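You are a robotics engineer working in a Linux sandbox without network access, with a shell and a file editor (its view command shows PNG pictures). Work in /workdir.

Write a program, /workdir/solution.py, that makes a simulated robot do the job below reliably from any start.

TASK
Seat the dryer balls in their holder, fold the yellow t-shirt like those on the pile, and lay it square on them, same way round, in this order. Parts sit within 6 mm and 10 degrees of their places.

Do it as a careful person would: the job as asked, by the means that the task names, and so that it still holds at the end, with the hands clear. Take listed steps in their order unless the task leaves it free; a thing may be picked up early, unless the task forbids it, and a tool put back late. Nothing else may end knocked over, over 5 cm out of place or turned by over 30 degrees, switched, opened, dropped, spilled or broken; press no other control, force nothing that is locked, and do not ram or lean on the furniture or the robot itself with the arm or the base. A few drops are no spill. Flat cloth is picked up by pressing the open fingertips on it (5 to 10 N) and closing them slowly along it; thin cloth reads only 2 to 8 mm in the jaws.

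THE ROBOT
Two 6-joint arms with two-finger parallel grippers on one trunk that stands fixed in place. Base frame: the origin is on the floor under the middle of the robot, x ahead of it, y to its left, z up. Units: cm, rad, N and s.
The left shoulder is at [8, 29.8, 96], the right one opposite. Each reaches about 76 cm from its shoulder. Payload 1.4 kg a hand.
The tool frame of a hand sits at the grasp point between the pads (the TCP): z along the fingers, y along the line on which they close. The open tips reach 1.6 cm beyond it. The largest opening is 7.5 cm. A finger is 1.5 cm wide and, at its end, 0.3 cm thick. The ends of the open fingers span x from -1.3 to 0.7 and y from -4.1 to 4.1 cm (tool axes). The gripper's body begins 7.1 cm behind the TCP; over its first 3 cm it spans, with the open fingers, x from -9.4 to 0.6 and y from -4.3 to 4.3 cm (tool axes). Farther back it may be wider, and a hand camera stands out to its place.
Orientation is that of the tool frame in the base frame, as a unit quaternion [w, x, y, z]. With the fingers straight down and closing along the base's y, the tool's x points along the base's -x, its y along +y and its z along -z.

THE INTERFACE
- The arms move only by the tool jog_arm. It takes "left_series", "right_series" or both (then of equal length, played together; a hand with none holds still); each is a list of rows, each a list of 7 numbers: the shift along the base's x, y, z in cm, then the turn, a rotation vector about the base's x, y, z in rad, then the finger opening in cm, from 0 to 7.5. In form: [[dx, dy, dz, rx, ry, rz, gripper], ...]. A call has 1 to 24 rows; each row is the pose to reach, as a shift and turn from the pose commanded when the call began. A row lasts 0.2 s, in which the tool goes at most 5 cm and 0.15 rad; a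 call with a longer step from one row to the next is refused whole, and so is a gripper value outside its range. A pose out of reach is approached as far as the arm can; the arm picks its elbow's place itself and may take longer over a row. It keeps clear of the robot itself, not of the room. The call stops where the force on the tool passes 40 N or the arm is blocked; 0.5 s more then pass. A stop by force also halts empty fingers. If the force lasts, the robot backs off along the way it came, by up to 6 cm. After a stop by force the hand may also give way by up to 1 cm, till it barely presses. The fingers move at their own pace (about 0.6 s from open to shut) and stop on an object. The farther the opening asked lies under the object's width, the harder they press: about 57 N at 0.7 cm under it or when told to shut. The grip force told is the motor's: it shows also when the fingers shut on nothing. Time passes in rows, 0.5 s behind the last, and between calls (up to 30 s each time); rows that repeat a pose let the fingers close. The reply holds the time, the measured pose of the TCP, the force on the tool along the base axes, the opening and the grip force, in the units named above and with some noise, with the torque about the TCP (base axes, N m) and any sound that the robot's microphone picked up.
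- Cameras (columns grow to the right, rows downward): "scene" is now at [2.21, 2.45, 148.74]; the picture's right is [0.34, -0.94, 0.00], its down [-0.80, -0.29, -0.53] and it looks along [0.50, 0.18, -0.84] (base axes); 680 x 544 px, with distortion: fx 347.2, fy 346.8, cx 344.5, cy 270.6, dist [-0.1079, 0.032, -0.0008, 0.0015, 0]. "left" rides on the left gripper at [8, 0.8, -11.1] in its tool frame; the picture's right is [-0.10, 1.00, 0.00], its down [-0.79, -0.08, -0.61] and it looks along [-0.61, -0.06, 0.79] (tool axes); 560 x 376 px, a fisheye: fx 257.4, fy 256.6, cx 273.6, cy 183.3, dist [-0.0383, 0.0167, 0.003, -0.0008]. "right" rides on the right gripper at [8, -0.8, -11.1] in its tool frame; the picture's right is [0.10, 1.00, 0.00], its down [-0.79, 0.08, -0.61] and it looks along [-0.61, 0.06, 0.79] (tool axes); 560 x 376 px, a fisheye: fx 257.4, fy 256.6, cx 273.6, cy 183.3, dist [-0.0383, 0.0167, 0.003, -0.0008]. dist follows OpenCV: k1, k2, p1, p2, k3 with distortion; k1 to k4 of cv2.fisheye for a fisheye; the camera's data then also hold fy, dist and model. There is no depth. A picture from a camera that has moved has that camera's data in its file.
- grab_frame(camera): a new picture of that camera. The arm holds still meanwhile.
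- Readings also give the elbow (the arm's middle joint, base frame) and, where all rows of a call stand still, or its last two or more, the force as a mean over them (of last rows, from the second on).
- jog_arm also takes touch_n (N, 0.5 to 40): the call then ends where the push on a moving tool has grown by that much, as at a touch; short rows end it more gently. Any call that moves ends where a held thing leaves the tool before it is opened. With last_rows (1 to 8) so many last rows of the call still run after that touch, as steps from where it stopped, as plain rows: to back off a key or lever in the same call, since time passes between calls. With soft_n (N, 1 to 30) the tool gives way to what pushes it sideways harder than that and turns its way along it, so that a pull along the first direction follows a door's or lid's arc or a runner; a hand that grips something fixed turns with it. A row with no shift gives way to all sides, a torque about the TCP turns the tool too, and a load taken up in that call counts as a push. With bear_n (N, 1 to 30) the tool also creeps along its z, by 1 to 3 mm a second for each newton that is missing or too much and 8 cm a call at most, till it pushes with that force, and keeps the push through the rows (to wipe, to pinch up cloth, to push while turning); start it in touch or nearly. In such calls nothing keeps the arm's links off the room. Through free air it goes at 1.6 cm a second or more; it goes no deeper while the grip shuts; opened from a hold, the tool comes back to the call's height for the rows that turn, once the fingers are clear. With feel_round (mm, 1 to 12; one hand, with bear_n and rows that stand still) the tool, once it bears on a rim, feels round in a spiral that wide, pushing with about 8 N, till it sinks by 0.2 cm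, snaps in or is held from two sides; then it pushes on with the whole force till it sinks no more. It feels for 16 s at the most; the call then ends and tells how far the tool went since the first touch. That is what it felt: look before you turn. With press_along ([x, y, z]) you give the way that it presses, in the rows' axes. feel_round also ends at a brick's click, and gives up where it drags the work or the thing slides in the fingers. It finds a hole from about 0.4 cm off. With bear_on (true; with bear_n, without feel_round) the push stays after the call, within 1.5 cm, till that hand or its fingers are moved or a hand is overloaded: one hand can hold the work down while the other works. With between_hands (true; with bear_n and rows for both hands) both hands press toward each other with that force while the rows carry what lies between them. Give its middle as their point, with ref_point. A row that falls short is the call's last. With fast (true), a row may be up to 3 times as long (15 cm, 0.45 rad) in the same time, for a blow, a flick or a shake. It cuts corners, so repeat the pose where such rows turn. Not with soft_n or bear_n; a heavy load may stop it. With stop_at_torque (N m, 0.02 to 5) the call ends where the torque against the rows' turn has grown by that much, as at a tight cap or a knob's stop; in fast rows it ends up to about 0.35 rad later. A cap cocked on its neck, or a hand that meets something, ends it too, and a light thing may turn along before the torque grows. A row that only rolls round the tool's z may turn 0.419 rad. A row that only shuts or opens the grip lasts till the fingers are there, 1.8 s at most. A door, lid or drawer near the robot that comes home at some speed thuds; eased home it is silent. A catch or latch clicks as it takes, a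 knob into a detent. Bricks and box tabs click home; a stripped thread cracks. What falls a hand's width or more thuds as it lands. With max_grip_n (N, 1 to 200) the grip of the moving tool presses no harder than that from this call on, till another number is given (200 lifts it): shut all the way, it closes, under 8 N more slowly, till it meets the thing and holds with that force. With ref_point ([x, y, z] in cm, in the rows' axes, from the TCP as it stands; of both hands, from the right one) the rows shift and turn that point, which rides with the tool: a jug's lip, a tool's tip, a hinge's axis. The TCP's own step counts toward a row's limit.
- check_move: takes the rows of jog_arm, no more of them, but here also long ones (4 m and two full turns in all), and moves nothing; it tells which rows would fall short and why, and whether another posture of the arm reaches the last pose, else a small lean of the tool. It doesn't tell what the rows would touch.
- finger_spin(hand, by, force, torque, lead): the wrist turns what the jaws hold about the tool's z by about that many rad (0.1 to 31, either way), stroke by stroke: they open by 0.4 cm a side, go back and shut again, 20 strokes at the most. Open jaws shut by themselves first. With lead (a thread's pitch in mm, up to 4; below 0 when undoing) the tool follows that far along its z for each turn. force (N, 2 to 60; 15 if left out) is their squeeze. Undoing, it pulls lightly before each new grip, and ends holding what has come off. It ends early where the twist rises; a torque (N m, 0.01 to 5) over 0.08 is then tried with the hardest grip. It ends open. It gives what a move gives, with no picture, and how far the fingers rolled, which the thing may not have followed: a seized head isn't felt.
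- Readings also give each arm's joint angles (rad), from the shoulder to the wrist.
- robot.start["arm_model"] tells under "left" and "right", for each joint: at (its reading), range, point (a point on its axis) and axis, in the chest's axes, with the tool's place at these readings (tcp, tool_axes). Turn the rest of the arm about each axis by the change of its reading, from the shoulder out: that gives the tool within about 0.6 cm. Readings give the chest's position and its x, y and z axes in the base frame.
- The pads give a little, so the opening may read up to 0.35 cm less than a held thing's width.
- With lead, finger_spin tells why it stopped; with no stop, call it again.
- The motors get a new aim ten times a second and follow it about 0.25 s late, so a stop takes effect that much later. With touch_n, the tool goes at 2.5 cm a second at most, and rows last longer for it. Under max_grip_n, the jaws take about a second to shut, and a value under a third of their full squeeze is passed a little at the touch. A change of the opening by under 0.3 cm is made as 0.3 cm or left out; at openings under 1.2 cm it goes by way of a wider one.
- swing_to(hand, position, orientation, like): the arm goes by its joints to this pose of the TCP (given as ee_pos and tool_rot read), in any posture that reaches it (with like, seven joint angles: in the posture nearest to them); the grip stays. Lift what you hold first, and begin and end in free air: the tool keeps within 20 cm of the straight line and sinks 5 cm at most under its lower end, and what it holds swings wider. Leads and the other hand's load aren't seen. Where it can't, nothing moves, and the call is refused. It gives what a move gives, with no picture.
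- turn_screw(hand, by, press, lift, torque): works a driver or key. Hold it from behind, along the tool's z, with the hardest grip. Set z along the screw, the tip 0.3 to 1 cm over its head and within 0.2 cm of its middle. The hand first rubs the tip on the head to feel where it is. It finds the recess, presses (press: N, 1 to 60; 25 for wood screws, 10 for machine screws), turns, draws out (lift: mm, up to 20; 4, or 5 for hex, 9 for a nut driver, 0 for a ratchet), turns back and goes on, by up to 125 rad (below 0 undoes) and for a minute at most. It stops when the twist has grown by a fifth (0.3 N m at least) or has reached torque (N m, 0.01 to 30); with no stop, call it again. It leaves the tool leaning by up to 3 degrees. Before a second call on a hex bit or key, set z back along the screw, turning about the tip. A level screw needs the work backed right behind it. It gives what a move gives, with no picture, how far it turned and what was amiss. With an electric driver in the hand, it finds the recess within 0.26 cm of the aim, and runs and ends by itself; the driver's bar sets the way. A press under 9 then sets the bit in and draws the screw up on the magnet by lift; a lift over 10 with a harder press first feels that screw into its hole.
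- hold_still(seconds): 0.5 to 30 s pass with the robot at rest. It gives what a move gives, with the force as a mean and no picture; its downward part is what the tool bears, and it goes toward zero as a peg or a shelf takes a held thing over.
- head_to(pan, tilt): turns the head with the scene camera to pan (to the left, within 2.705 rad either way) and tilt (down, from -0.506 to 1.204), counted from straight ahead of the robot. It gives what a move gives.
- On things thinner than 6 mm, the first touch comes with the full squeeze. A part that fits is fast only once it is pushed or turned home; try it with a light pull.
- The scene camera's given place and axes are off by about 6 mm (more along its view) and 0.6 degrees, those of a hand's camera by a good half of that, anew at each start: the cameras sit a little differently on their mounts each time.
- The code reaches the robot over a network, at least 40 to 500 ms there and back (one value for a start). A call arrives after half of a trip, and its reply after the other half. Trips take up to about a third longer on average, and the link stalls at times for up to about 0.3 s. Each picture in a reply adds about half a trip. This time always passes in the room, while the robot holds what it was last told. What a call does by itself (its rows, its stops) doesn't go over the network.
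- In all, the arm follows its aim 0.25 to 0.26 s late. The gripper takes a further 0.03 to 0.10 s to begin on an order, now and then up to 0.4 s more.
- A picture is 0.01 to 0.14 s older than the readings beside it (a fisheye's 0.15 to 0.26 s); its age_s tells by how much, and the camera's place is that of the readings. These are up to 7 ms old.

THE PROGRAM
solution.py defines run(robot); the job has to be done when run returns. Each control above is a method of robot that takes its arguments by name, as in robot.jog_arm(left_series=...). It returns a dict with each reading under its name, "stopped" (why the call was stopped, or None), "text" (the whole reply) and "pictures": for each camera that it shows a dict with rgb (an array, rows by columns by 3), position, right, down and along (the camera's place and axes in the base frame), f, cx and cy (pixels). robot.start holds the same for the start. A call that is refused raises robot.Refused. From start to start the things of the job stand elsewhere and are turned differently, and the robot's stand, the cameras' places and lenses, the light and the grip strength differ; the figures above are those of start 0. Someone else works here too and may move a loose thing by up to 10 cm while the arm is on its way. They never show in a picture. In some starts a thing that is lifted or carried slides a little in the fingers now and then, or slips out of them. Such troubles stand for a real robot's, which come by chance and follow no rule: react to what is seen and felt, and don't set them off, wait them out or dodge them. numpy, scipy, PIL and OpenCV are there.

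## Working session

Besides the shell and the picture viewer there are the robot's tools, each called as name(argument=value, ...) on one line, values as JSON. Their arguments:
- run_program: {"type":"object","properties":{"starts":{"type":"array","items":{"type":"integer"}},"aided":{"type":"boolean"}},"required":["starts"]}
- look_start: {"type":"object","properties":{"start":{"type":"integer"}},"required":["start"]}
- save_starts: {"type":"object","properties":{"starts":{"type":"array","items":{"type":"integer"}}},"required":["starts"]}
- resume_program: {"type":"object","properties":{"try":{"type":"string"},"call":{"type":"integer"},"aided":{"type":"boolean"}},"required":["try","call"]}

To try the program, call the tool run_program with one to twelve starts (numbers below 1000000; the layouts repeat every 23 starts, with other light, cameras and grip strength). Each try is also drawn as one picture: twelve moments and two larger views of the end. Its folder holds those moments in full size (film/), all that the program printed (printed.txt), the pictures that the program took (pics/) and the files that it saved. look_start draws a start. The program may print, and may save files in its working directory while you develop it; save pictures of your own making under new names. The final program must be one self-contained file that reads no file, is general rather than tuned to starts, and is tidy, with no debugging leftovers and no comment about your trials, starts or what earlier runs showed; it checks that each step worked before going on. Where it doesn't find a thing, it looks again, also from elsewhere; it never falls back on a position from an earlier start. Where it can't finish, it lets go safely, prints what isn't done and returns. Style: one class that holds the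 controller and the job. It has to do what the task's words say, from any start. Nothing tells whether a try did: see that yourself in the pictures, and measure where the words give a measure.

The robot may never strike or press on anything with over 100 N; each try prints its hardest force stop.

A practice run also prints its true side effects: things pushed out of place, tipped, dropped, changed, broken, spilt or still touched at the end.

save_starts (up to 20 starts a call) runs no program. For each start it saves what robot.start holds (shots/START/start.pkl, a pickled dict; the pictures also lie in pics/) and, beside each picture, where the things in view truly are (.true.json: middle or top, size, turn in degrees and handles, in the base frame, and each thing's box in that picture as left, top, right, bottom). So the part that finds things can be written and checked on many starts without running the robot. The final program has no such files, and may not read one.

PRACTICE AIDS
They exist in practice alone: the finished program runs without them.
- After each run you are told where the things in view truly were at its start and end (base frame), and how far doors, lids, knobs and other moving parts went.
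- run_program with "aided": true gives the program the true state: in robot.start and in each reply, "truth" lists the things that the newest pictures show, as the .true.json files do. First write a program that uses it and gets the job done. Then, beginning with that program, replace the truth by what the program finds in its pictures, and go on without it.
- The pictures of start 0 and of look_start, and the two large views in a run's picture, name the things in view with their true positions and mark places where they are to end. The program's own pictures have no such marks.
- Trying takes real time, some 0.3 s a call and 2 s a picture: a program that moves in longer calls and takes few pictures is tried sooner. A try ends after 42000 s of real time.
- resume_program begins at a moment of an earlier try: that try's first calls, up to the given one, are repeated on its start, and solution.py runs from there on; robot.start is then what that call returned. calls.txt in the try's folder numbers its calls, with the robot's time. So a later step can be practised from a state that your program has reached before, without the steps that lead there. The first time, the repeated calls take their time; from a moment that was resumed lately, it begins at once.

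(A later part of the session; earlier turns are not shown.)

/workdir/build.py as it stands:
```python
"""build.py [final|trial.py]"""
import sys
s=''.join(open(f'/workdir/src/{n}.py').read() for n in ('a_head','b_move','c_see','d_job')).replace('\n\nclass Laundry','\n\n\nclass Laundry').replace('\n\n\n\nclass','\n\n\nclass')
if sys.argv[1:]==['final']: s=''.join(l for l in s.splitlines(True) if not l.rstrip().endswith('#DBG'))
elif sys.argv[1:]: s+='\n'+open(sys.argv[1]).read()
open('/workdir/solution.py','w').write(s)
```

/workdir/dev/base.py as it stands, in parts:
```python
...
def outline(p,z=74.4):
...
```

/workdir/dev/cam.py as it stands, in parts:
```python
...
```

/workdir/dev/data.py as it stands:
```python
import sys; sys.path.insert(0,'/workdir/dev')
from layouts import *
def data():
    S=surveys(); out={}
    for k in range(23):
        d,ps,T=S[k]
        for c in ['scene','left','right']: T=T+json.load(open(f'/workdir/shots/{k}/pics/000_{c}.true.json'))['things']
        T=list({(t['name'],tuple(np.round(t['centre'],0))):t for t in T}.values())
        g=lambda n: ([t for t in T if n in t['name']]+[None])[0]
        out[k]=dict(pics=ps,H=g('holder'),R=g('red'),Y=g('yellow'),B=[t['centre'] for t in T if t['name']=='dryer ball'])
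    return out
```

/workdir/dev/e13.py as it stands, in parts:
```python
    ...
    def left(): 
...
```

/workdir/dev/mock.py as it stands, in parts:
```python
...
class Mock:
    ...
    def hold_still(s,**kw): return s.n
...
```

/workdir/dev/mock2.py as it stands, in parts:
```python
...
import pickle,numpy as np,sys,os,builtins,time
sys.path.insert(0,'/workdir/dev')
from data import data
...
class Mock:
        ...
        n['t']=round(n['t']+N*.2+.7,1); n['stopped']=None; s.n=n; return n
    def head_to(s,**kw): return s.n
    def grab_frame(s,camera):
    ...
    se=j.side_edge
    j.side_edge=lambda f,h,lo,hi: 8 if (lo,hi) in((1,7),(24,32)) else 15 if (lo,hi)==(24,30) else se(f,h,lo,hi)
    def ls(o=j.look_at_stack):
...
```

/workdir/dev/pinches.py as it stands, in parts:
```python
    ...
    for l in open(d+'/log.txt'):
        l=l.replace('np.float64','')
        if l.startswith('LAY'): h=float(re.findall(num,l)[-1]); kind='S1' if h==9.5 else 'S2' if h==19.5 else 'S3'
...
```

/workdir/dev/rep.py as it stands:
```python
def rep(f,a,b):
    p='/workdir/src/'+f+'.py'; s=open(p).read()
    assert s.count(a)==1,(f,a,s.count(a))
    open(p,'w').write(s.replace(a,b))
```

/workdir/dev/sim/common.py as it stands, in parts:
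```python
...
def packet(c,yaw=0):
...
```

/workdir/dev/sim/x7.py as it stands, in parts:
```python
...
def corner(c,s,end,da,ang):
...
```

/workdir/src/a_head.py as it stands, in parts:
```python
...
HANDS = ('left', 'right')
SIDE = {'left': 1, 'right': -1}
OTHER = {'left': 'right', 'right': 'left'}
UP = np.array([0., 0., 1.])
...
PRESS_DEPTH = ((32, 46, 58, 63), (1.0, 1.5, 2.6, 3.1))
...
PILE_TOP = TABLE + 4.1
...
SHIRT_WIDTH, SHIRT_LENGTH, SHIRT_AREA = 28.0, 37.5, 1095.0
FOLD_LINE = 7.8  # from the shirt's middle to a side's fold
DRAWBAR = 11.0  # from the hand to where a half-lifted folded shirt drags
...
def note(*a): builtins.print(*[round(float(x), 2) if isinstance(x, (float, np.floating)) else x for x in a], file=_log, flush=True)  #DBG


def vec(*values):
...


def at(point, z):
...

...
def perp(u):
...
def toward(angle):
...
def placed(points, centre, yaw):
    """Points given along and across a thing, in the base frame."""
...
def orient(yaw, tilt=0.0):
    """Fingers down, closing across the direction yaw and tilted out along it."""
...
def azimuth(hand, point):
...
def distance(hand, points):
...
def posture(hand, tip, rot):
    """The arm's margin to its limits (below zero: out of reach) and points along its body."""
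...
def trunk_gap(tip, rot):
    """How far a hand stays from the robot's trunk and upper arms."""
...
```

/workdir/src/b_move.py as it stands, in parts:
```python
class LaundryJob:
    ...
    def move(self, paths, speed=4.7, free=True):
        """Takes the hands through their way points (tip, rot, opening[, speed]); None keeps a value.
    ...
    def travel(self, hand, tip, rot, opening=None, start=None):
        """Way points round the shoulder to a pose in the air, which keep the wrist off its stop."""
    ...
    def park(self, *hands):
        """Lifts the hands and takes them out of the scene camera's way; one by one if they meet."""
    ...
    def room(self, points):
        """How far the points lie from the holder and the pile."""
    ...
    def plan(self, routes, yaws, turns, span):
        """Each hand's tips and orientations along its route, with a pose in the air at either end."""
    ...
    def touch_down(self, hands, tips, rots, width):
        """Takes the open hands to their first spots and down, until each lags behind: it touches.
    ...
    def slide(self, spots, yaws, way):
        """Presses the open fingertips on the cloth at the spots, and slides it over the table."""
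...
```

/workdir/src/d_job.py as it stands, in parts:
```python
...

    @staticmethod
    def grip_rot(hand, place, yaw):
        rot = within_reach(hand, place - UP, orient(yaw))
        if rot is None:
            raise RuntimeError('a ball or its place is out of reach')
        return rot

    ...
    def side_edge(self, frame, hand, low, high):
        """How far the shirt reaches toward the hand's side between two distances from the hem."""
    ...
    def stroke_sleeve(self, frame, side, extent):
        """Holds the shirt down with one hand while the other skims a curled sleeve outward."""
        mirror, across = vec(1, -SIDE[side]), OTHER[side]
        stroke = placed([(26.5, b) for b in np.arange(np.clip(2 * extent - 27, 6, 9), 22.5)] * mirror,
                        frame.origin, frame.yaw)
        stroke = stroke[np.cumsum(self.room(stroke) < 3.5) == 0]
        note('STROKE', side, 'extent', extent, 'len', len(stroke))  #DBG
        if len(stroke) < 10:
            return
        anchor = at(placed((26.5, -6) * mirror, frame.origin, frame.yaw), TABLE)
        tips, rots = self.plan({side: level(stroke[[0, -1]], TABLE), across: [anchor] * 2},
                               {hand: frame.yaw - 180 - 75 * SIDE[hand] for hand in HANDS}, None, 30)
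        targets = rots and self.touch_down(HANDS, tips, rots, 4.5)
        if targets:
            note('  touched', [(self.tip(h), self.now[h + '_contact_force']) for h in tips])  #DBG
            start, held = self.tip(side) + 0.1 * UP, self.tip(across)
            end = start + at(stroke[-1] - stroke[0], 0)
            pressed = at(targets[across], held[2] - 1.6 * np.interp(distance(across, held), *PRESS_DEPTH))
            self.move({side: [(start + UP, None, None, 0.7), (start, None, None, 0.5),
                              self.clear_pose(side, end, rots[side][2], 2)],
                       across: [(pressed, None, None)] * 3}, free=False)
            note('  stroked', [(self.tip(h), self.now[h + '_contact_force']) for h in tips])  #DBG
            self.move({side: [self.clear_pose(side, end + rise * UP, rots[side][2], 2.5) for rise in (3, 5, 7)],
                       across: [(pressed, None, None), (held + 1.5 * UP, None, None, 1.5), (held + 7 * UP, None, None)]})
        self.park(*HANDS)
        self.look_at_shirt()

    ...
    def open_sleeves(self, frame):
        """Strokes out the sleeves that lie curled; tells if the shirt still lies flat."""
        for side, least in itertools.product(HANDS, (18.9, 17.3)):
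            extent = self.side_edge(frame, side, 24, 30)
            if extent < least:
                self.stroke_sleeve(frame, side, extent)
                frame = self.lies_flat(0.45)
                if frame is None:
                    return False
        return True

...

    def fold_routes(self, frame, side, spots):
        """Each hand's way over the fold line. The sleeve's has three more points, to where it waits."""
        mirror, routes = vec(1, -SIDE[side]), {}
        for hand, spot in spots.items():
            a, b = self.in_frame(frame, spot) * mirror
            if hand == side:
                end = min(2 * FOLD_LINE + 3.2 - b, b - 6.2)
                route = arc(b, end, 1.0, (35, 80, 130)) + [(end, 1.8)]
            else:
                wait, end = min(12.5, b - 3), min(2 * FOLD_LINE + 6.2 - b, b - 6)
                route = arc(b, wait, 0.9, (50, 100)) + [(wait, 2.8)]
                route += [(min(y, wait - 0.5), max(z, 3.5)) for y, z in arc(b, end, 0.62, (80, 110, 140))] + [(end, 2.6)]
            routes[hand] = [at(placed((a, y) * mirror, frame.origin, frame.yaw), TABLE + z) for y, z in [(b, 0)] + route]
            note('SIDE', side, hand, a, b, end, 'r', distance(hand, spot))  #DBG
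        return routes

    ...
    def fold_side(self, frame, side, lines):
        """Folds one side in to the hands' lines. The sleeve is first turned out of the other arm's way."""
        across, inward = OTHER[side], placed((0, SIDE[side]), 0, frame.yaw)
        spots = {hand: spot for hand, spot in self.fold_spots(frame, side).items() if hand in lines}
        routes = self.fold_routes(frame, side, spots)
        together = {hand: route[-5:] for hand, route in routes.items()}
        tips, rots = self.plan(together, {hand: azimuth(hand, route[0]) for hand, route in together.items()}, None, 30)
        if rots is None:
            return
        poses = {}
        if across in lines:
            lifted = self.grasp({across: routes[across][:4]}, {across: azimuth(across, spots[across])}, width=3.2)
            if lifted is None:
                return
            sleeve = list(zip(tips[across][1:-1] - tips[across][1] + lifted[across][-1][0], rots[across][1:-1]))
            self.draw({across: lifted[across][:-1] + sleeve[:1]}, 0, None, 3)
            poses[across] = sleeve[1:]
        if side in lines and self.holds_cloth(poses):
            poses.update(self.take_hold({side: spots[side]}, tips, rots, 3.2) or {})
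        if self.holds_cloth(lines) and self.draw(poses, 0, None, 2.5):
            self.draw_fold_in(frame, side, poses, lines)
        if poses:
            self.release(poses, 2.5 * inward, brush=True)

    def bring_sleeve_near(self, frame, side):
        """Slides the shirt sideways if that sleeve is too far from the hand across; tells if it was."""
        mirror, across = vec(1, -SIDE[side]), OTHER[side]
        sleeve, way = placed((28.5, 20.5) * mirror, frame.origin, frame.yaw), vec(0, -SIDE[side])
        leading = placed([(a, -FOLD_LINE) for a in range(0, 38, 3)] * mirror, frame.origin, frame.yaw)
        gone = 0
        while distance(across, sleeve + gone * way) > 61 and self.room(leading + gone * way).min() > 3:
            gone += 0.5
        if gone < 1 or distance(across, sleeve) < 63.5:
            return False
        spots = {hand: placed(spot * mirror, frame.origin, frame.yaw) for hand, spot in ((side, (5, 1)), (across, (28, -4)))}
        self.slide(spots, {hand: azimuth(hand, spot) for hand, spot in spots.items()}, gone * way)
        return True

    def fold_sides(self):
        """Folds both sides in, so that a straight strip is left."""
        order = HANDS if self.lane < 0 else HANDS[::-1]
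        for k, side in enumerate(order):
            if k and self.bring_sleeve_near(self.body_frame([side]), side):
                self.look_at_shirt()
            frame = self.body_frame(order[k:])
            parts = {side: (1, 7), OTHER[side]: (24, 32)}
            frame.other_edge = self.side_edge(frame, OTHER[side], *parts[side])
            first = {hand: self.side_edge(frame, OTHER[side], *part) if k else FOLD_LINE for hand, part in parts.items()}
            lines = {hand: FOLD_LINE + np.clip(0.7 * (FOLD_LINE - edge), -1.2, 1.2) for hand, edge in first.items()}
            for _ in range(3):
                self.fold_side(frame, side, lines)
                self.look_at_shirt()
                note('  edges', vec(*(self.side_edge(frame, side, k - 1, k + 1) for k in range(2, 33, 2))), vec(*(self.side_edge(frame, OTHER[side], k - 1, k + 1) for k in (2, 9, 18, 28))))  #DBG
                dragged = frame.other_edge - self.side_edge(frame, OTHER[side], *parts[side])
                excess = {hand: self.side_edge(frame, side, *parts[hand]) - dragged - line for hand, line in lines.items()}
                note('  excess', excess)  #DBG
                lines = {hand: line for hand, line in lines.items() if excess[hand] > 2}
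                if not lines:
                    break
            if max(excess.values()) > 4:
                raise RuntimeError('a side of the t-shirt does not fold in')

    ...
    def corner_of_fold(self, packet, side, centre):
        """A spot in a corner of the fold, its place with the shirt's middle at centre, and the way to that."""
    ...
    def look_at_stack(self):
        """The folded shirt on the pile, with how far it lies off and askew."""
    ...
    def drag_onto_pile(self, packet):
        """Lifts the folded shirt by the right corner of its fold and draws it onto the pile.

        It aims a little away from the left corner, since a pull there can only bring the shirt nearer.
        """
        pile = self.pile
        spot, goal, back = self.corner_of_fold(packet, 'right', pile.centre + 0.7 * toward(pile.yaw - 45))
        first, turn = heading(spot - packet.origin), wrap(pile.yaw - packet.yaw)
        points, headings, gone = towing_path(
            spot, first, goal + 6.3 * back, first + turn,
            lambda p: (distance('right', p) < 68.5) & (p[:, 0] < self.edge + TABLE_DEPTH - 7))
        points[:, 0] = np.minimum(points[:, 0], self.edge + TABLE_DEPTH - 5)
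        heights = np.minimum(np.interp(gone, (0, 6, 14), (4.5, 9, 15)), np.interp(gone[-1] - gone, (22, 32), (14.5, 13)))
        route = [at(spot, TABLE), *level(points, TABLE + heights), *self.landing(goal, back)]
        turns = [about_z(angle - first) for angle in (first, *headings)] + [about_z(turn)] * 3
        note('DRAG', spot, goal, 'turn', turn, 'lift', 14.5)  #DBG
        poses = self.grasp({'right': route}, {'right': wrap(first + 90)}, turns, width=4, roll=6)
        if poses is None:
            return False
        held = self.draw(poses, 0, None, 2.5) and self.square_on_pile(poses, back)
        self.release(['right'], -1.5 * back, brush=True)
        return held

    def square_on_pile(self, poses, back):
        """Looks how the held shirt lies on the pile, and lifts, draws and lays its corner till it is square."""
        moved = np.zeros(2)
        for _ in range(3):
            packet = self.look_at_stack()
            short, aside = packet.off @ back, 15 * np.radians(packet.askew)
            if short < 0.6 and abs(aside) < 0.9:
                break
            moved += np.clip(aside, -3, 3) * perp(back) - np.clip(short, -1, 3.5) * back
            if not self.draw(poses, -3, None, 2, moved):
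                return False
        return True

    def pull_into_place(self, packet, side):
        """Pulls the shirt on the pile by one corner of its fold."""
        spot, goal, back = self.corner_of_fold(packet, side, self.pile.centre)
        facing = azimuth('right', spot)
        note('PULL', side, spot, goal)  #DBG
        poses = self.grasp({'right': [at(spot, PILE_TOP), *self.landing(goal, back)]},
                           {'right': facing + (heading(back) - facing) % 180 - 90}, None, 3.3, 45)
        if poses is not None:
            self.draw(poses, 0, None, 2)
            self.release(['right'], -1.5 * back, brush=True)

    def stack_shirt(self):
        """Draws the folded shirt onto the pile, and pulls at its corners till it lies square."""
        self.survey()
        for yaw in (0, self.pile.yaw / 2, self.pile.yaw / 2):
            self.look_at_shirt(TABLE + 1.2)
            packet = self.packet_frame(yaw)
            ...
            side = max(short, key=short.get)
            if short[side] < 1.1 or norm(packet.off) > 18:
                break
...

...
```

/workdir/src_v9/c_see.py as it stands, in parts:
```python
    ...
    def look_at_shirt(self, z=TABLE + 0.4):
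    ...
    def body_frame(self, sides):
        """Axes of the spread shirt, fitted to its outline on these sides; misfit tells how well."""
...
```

View /tmp/a.png

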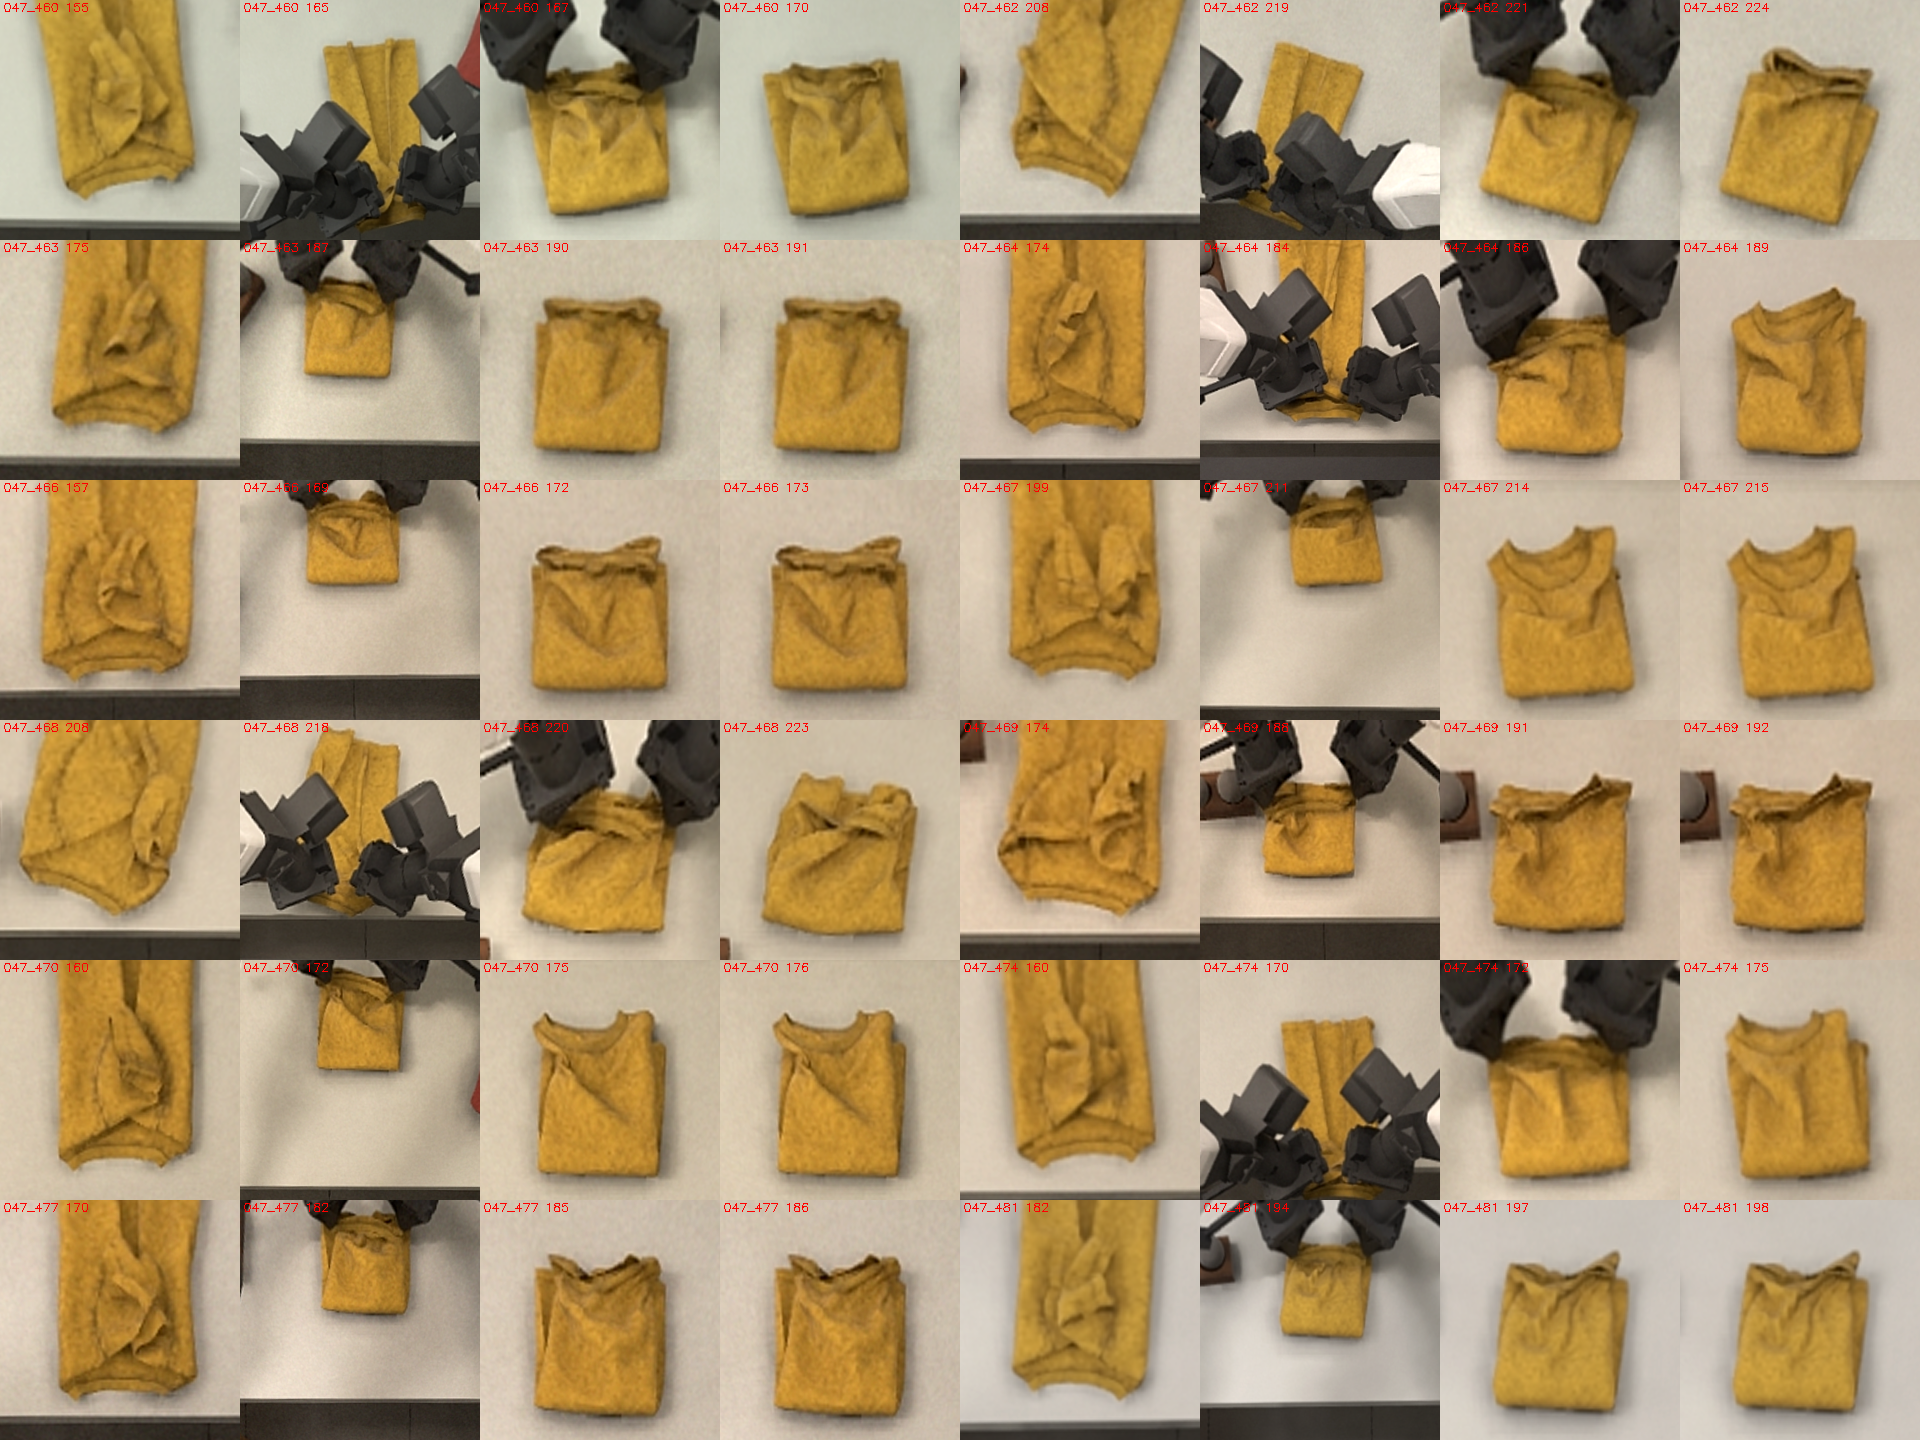

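```bash
cd /workdir; for s in 464 462; do echo == $s; awk '/^HALF/{p=1} /^SURVEY/{if(p)exit} p' runs/047_start$s/log.txt | sed 's/np.float64//g; s/array//g; s/  */ /g' | cut -c1-210; done; grep -H -E 'STOPPED|ROT OFF|NOT THERE|NO STANCE|refused|PARK AGAIN' runs/047*/log.txt | sed 's/np.float64//g; s/array//g; s/  */ /g' | cut -c1-260
```

```text
== 464
HALF left 37.24 pull 3.83 34.24 -6.2
HALF right 37.24 pull 3.83 34.84 5.26
 stance [(-74, 28, 28), (76, 28, 28)] gap 2.66 cost 90.32
 shift left [-1.5 -1.7] + [0.7 0.2] n 109 cost 0.22
 touch left [26.5 -1.4 75.2] target [26.6 -1.8 73.7] goal [27.5 -2.2] [-5.5, 7.6, 16.1]
 shift right [-0.3 1.1] + [-0.7 -1. ] n 100 cost 0.17
 touch right [ 28.1 -10. 74.9] target [ 27.5 -10.5 73.7] goal [ 27. -10.7] [-3.2, -9.5, 17.3]
 closed left 336.2 [29. -3.8 75.7] [-0.5, 2.0, 9.6] 0.41
 closed right 336.2 [ 26.8 -11.2 74.7] [-4.4, -6.6, 18.3] 0.32
 drawn True 338.9 [(([26. , -1.5, 81.6]), 0.38, [1.3, -1.1, -0.4]), (([ 25.3, -11.5, 81.5]), 0.32, [0.8, -0.6, -1.2])]
 hem -0.59 [-7.6 7.8]
 drawn True 342.8 [(([56.1, -1.5, 79.1]), 0.38, [-4.5, 2.2, 1.1]), (([ 56.1, -11.4, 77.6]), 0.32, [-3.8, 0.2, 0.0])]
LOOK 351.6 5216 area 288 [{'centre': [50.3, -5.4, 75.8], 'corners': [[42.5, 1.4, 75.6], [42.2, -12.2, 75.9], [58.4, -13.8, 75.2], [59.0, 2.6, 74.6]], 'top_z': 79.6, 'own_corners': [[58.3, -1.3, 75.7], [58.2, -7
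 packet [52. -5.9] 3.93 L 20.35 W 16.81 fill 0.84
== 462
HALF left 37.03 pull 11.91 34.43 -4.85
HALF right 37.03 pull 11.91 34.23 5.3
 stance [(-79, 28, 30), (71, 28, 28)] gap 4.72 cost 62.72
 shift left [-0.2 -0.7] + [-0.9 -0.6] n 105 cost 0.4
 touch left [36.7 3.9 74.6] target [36.3 4. 73.7] goal [35.5 2.9] [-1.6, 1.9, 3.8]
 shift right [ 0.5 -1.4] + [-0.8 -0.7] n 48 cost 0.11
 touch right [37. -6.6 74.3] target [36.6 -6.8 73.7] goal [36.1 -6.8] [0.0, -1.7, 2.3]
 closed left 360.2 [35.8 2.8 74.6] [-1.4, 3.9, 9.5] 0.16
 closed right 360.2 [36.4 -6.5 73.8] [-2.5, -2.2, 7.1] 0.31
 STOPPED 362.5 stopped in row 3 (left hand): the held thing left the tool; the commanded pose is now the measured one [] [([33.1, 3.6, 78.7]), ([33.9, -7.2, 78.3])]
 drawn False 362.5 [(([33.1, 3.6, 78.7]), 0.0, [0.8, -0.9, -1.2]), (([33.9, -7.2, 78.3]), 0.31, [1.8, 0.8, -1.6])]
LOOK 370.0 5209 area 551 [{'centre': [48.3, -2.2, 74.8], 'corners': [[30.6, 3.6, 73.8], [29.5, -6.1, 74.0], [66.9, -12.7, 74.4], [68.5, 3.9, 75.1]], 'top_z': 76.9, 'own_corners': [[67.8, -1.2, 75.3], [67.0, -6.
 packet [50.1 -2. ] 41.05 L 36.43 W 35.67 fill 0.42
 axis [68. -3.2] 176.24 L 38.43 [(2, 7.7, 8.4), (8, 7.7, 8.0), (14, 7.6, 7.4), (20, 7.3, 6.9), (26, 8.3, 6.5), (31, 7.0, 6.1)]
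 stance [(-59, 20, 28), (51, 28, 28)] gap 3.53 cost 78.82
SLIDE {'left': ([54.4, 3.5]), 'right': ([53.7, -8. ])} [ 4.1 -0.3]
 touched [(([54.2, 3. , 74.8]), [-0.6, 1.0, 2.1]), (([54.4, -9.2, 74.7]), [-1.4, -1.9, 2.2])]
 slid {'left': ([-1.2, -0.7, 0. ]), 'right': ([-0.2, -1.7, 0. ])} [([2.9, 0.9, 5.2], (75.1)), ([-5.8, -2.3, 5.5], (74.9))]
 slid {'left': ([-1.2, 0.3, 0. ]), 'right': ([-0.3, -0.1, 0. ])} [([2.9, 1.0, 5.4], (75.3)), ([-0.8, 0.6, 4.4], (74.2))]
 slid {'left': ([-0.8, 0.3, 0. ]), 'right': ([-0.3, -0. , 0. ])} [([3.3, 2.1, 3.2], (75.4)), ([0.1, 1.6, 3.7], (74.2))]
LOOK 389.9 5405 area 538 [{'centre': [52.9, -1.4, 74.9], 'corners': [[36.9, 7.4, 74.2], [33.7, -2.1, 74.2], [70.4, -13.3, 74.2], [72.6, 3.5, 74.9]], 'top_z': 77.1, 'own_corners': [[71.7, -1.7, 75.2], [70.6, -7.
 packet [54.6 -1.1] 33.18 L 35.48 W 34.8 fill 0.44
 axis [71.7 -3.8] 169.41 L 37.3 [(2, 7.7, 8.7), (8, 7.2, 8.5), (14, 6.5, 8.7), (20, 6.0, 8.3), (26, 7.3, 7.6), (31, 6.7, 6.9)]
HALF left 37.3 pull 12.96 33.9 -5.25
HALF right 37.3 pull 12.96 34.8 5.1
 stance [(-86, 28, 31), (64, 28, 28)] gap 4.79 cost 62.72
 shift left [-0.2 -0.7] + [ 1.3 -0.8] n 94 cost 0.29
 touch left [39.3 6.6 74.6] target [39.1 6.9 73.7] goal [40.4 5.7] [-1.1, 0.8, 6.2]
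 shift right no edge
 touch right [37.1 -3.3 74. ] target [37. -3.8 72.9] goal [37.3 -3.2] [-3.5, -4.0, 6.6]
 closed left 404.2 [40.5 5.4 74.6] [-1.0, 2.1, 8.4] 0.39
 closed right 404.2 [38. -2.8 74. ] [-2.4, -0.9, 6.6] 0.33
 drawn True 407.1 [(([29.7, 8.3, 81.1]), 0.37, [1.7, -0.5, -0.3]), (([26.6, -1.6, 81. ]), 0.33, [1.4, -0.4, 0.5])]
 hem -0.08 [-5.7 10.4]
 drawn True 410.8 [(([57.3, 1.2, 77.7]), 0.37, [3.7, -1.8, 0.5]), (([55.4, -9.9, 77.2]), 0.33, [-5.2, -0.9, 0.4])]
LOOK 423.6 5954 area 288 [{'centre': [51.4, -2.3, 75.5], 'corners': [[45.1, 7.2, 75.5], [40.9, -7.1, 75.7], [58.6, -11.6, 76.3], [60.1, 3.7, 74.3]], 'top_z': 80.3, 'own_corners': [[58.5, -1.5, 74.9], [56.0, -7.
 packet [52. -2.] -16.22 L 19.49 W 16.86 fill 0.88
runs/047_start462/log.txt: STOPPED 362.5 stopped in row 3 (left hand): the held thing left the tool; the commanded pose is now the measured one [] [([33.1, 3.6, 78.7]), ([33.9, -7.2, 78.3])]
runs/047_start464/log.txt: STOPPED 16.6 stopped in row 8 (left hand): the held thing left the tool; the commanded pose is now the measured one [] [([42.5, 30.2, 85.4])]
runs/047_start467/log.txt: STOPPED 274.0 None [('left hand out of reach, approached as far as the arm can', "row 3 (row 3: the arm can't take that pose from this posture; short by 0.3 cm and 0.0 rad)")] [([ 38.1, -18.7, 77.1])]
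runs/047_start467/log.txt: STOPPED 275.0 None [('left hand out of reach, approached as far as the arm can', "row 2 (row 2: the arm can't take that pose from this posture; short by 1.5 cm and 0.0 rad)")] [([ 37.7, -18.2, 77.6])]
runs/047_start477/log.txt: ROT OFF left 0.17
runs/047_start477/log.txt: ROT OFF left 0.16
```

```bash
cd /workdir; cp -r src src_v10; python3 - <<'E'
import sys; sys.path.insert(0,'/workdir/dev')
from rep import rep
rep('a_head',"FOLD_LINE = 7.8  # from the shirt's middle to a side's fold","HEM_LINE, SLEEVE_LINE = 8.1, 8.7  # from the shirt's middle to a side's fold, at either end")
rep('d_job',"def fold_routes(self, frame, side, spots):","def fold_routes(self, frame, side, spots, lines):")
rep('d_job',"routes = self.fold_routes(frame, side, spots)","routes = self.fold_routes(frame, side, spots, lines)")
rep('d_job',"end = min(2 * FOLD_LINE + 3.2 - b, b - 6.2)","end = min(2 * lines[hand] + 3.2 - b, b - 6)")
rep('d_job',"min(2 * FOLD_LINE + 6.2 - b, b - 6)","min(2 * lines[hand] + 7 - b, b - 6)")
s=open('/workdir/src/d_job.py').read()
a=s.index("    def bring_sleeve_near"); b=s.index("            for _ in range(3):\n                self.fold_side(")
s=s[:a]+'''    def bring_near(self, frame, hand, spot, gap):
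        """Slides the shirt toward a hand that cannot reach a spot on it, up to that gap from other things."""
        way = vec(0, SIDE[hand])
        far, *holds = placed([spot, (28, 4), (5, -1)] * vec(1, -SIDE[hand]), frame.origin, frame.yaw)
        leading, gone = self.shirt.outline[(self.shirt.outline - frame.origin) @ way > 0], 0
        while distance(hand, far + gone * way) > 61 and self.room(leading + gone * way).min() > gap:
            gone += 0.5
        if gone > 1 and distance(hand, far) > 63.5:
            spots = dict(zip((hand, OTHER[hand]), holds))
            self.slide(spots, {h: azimuth(h, hold) for h, hold in spots.items()}, gone * way)
            self.look_at_shirt()

    def fold_sides(self):
        """Folds both sides in, so that a straight strip is left. The second makes up for the first's error."""
        order = HANDS if self.lane < 0 else HANDS[::-1]
        for k, (side, farthest, gap) in enumerate(zip(order, ((3.5, 12.3), (28.5, -20.5)), (1, 2.5))):
            self.bring_near(self.body_frame(order[k:]), order[0], farthest, gap)
            frame = self.body_frame(order[k:])
            parts, lines = {side: (1, 7), OTHER[side]: (24, 32)}, {side: HEM_LINE, OTHER[side]: SLEEVE_LINE}
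            frame.other_edge = self.side_edge(frame, OTHER[side], *parts[side])
            for hand in HANDS if k else ():
                lines[hand] += np.clip(0.7 * (lines[hand] - self.side_edge(frame, OTHER[side], *parts[hand])), -1.2, 1.2)
'''+s[b:]
open('/workdir/src/d_job.py','w').write(s)
rep('d_job',"""        for side, least in itertools.product(HANDS, (18.9, 17.3)):
            extent = self.side_edge(frame, side, 24, 30)
            if extent < least:
""","""        for side in HANDS:
            extent = self.side_edge(frame, side, 24, 30)
            if extent < 18.9:
""")
rep('d_job',"            start, held = self.tip(side) + 0.1 * UP, self.tip(across)\n","""            start, held = self.tip(side), self.tip(across)
            start[2] += np.interp(distance(side, start), (28, 40), (0.3, 0.1))  # a bent arm is stiffer
""")
rep('d_job','''        It aims a little away from the left corner, since a pull there can only bring the shirt nearer.
''','''        It aims a little short of the place, since pulling can only bring the shirt nearer to a corner.
''')
rep('d_job',"pile.centre + 0.7 * toward(pile.yaw - 45))","placed((1.2, 0.75), pile.centre, pile.yaw))")
rep('d_job','''    def square_on_pile(self, poses, back):''','''    @staticmethod
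    def correction(packet, back):
        """The move of a corner that draws the shirt on along its diagonal and turns it square."""
        return np.clip(15 * np.radians(packet.askew), -3, 3) * perp(back) - np.clip(packet.off @ back, -1, 4.5) * back

    def square_on_pile(self, poses, back):''')
rep('d_job','''            short, aside = packet.off @ back, 15 * np.radians(packet.askew)
            if short < 0.6 and abs(aside) < 0.9:
                break
            moved += np.clip(aside, -3, 3) * perp(back) - np.clip(short, -1, 3.5) * back
''','''            if packet.off @ back < 0.7 and abs(packet.askew) < 3.5:
                break
            moved += self.correction(packet, back)
''')
rep('d_job','''        spot, goal, back = self.corner_of_fold(packet, side, self.pile.centre)
        facing = azimuth('right', spot)
''','''        spot, _, back = self.corner_of_fold(packet, side, self.pile.centre)
        goal, facing = spot + self.correction(packet, back), azimuth('right', spot)
''')
rep('d_job',"if short[side] < 1.1 or","if short[side] < 1.3 or")
E
cat > dev/t6.py <<'E'
def trial(job, steps):
    def peek():
        c, best = job.pile.centre, None
        for yaw in range(-120, 61, 15):
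            tip, rot = at(c - 14 * toward(yaw), 83), orient(yaw, 35)
            m = min(posture('right', tip, rot)[0], 0.2) + min(trunk_gap(tip, rot), 3) / 10 - abs(yaw - job.pile.yaw + 60) / 1000
            if best is None or m > best[0]: best = m, tip, rot
        job.move({'right': job.travel('right', best[1] + 4 * UP, best[2], 7.5) + [(best[1], None, None)]})
        job.robot.hold_still(seconds=0.5)
        job.robot.grab_frame(camera='right')
        job.park('right')
    def press():
        for u in (-3, 3.5):
            spot = at(placed((u, 0), job.pile.centre, job.pile.yaw), PILE_TOP + 1.5)
            tips, rots = job.plan({'right': [spot, spot]}, {'right': job.pile.yaw}, None, 45)
            t = rots and job.touch_down(['right'], tips, rots, 5.5)
            if t:
                p = job.tip('right')
                job.move({'right': [(p - np.interp(distance('right', p), *PRESS_DEPTH) * 1.3 * UP, None, None, 0.7)]}, free=False)
                note('PRESS', p, job.tip('right'), job.now['right_contact_force'])
                job.move({'right': [(p + UP, None, None, 1), (p + 8 * UP, None, None)]})
        job.park('right')
        job.look_at_stack()
    return steps + [('peek', peek), ('press', press), ('peek', peek)]
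E
python3 build.py; sed -i 's/j.side_edge=lambda f,h,lo,hi: 8 if/j.side_edge=lambda f,h,lo,hi: 8.4 if/' dev/mock2.py; bash dev/mockall.sh; python3 build.py dev/t6.py; python3 dev/mock2.py 2 8 10 12; grep -n 'FOLD_LINE' src/*.py
```

```text
 0;
 1;
 2;
 3;
 4;
 5;
 6;
 7;
 8;
 9;
 10;
 11;
 12; fold_sideleft stance [(-2, 43, 53), (45, 36, 36)] gap 5.7 cost 116.9;
 13;
 14;
 15;
 16;
 17;
 18;
 19;
 20;
 21;
 22;== 2Traceback (most recent call last):
  File "/workdir/dev/mock2.py", line 73, in <module>
    j.run(); print(m.n['t'],'cpu',round(time.time()-t))
    ~~~~~^^
  File "<string>", line 1487, in run
  File "<string>", line 1508, in peek
AttributeError: 'Mock' object has no attribute 'hold_still'
```

```bash
cd /workdir; sed -i 's/    def head_to(s,\*\*kw): return s.n/    def head_to(s,**kw): return s.n\n    hold_still=head_to/' dev/mock2.py; python3 build.py dev/t6.py; python3 dev/mock2.py 5 8 12 15 | cut -c1-200
```

```text
== 5
  LOW drag_onto_pile right -0.4
  LOW drag_onto_pile right -0.4
Done.
431.4 cpu 6
== 8
Done.
429.6 cpu 6
== 12
  fold_sideleft   stance [(-2, 43, 53), (45, 36, 36)] gap 5.7 cost 116.9
Done.
434.6 cpu 6
== 15
  drag_onto_pile   stance [(15, 50, 50)] gap 99 cost 25.0
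  LOW drag_onto_pile right 0.5
  LOW drag_onto_pile right -0.3
  LOW drag_onto_pile right -1.1
  LOW drag_onto_pile right -4.1
  LOW drag_onto_pile right -4.1
Done.
433.0 cpu 6
```

```bash
cd /workdir; sed -i "s/        for u in (-3, 3.5):/        for u in (-3, 3.5) if distance('right', job.pile.centre) < 53 else ():/" dev/t6.py; python3 build.py dev/t6.py; python3 -c "import ast;ast.parse(open('solution.py').read())"
```

```text
(no output)
```

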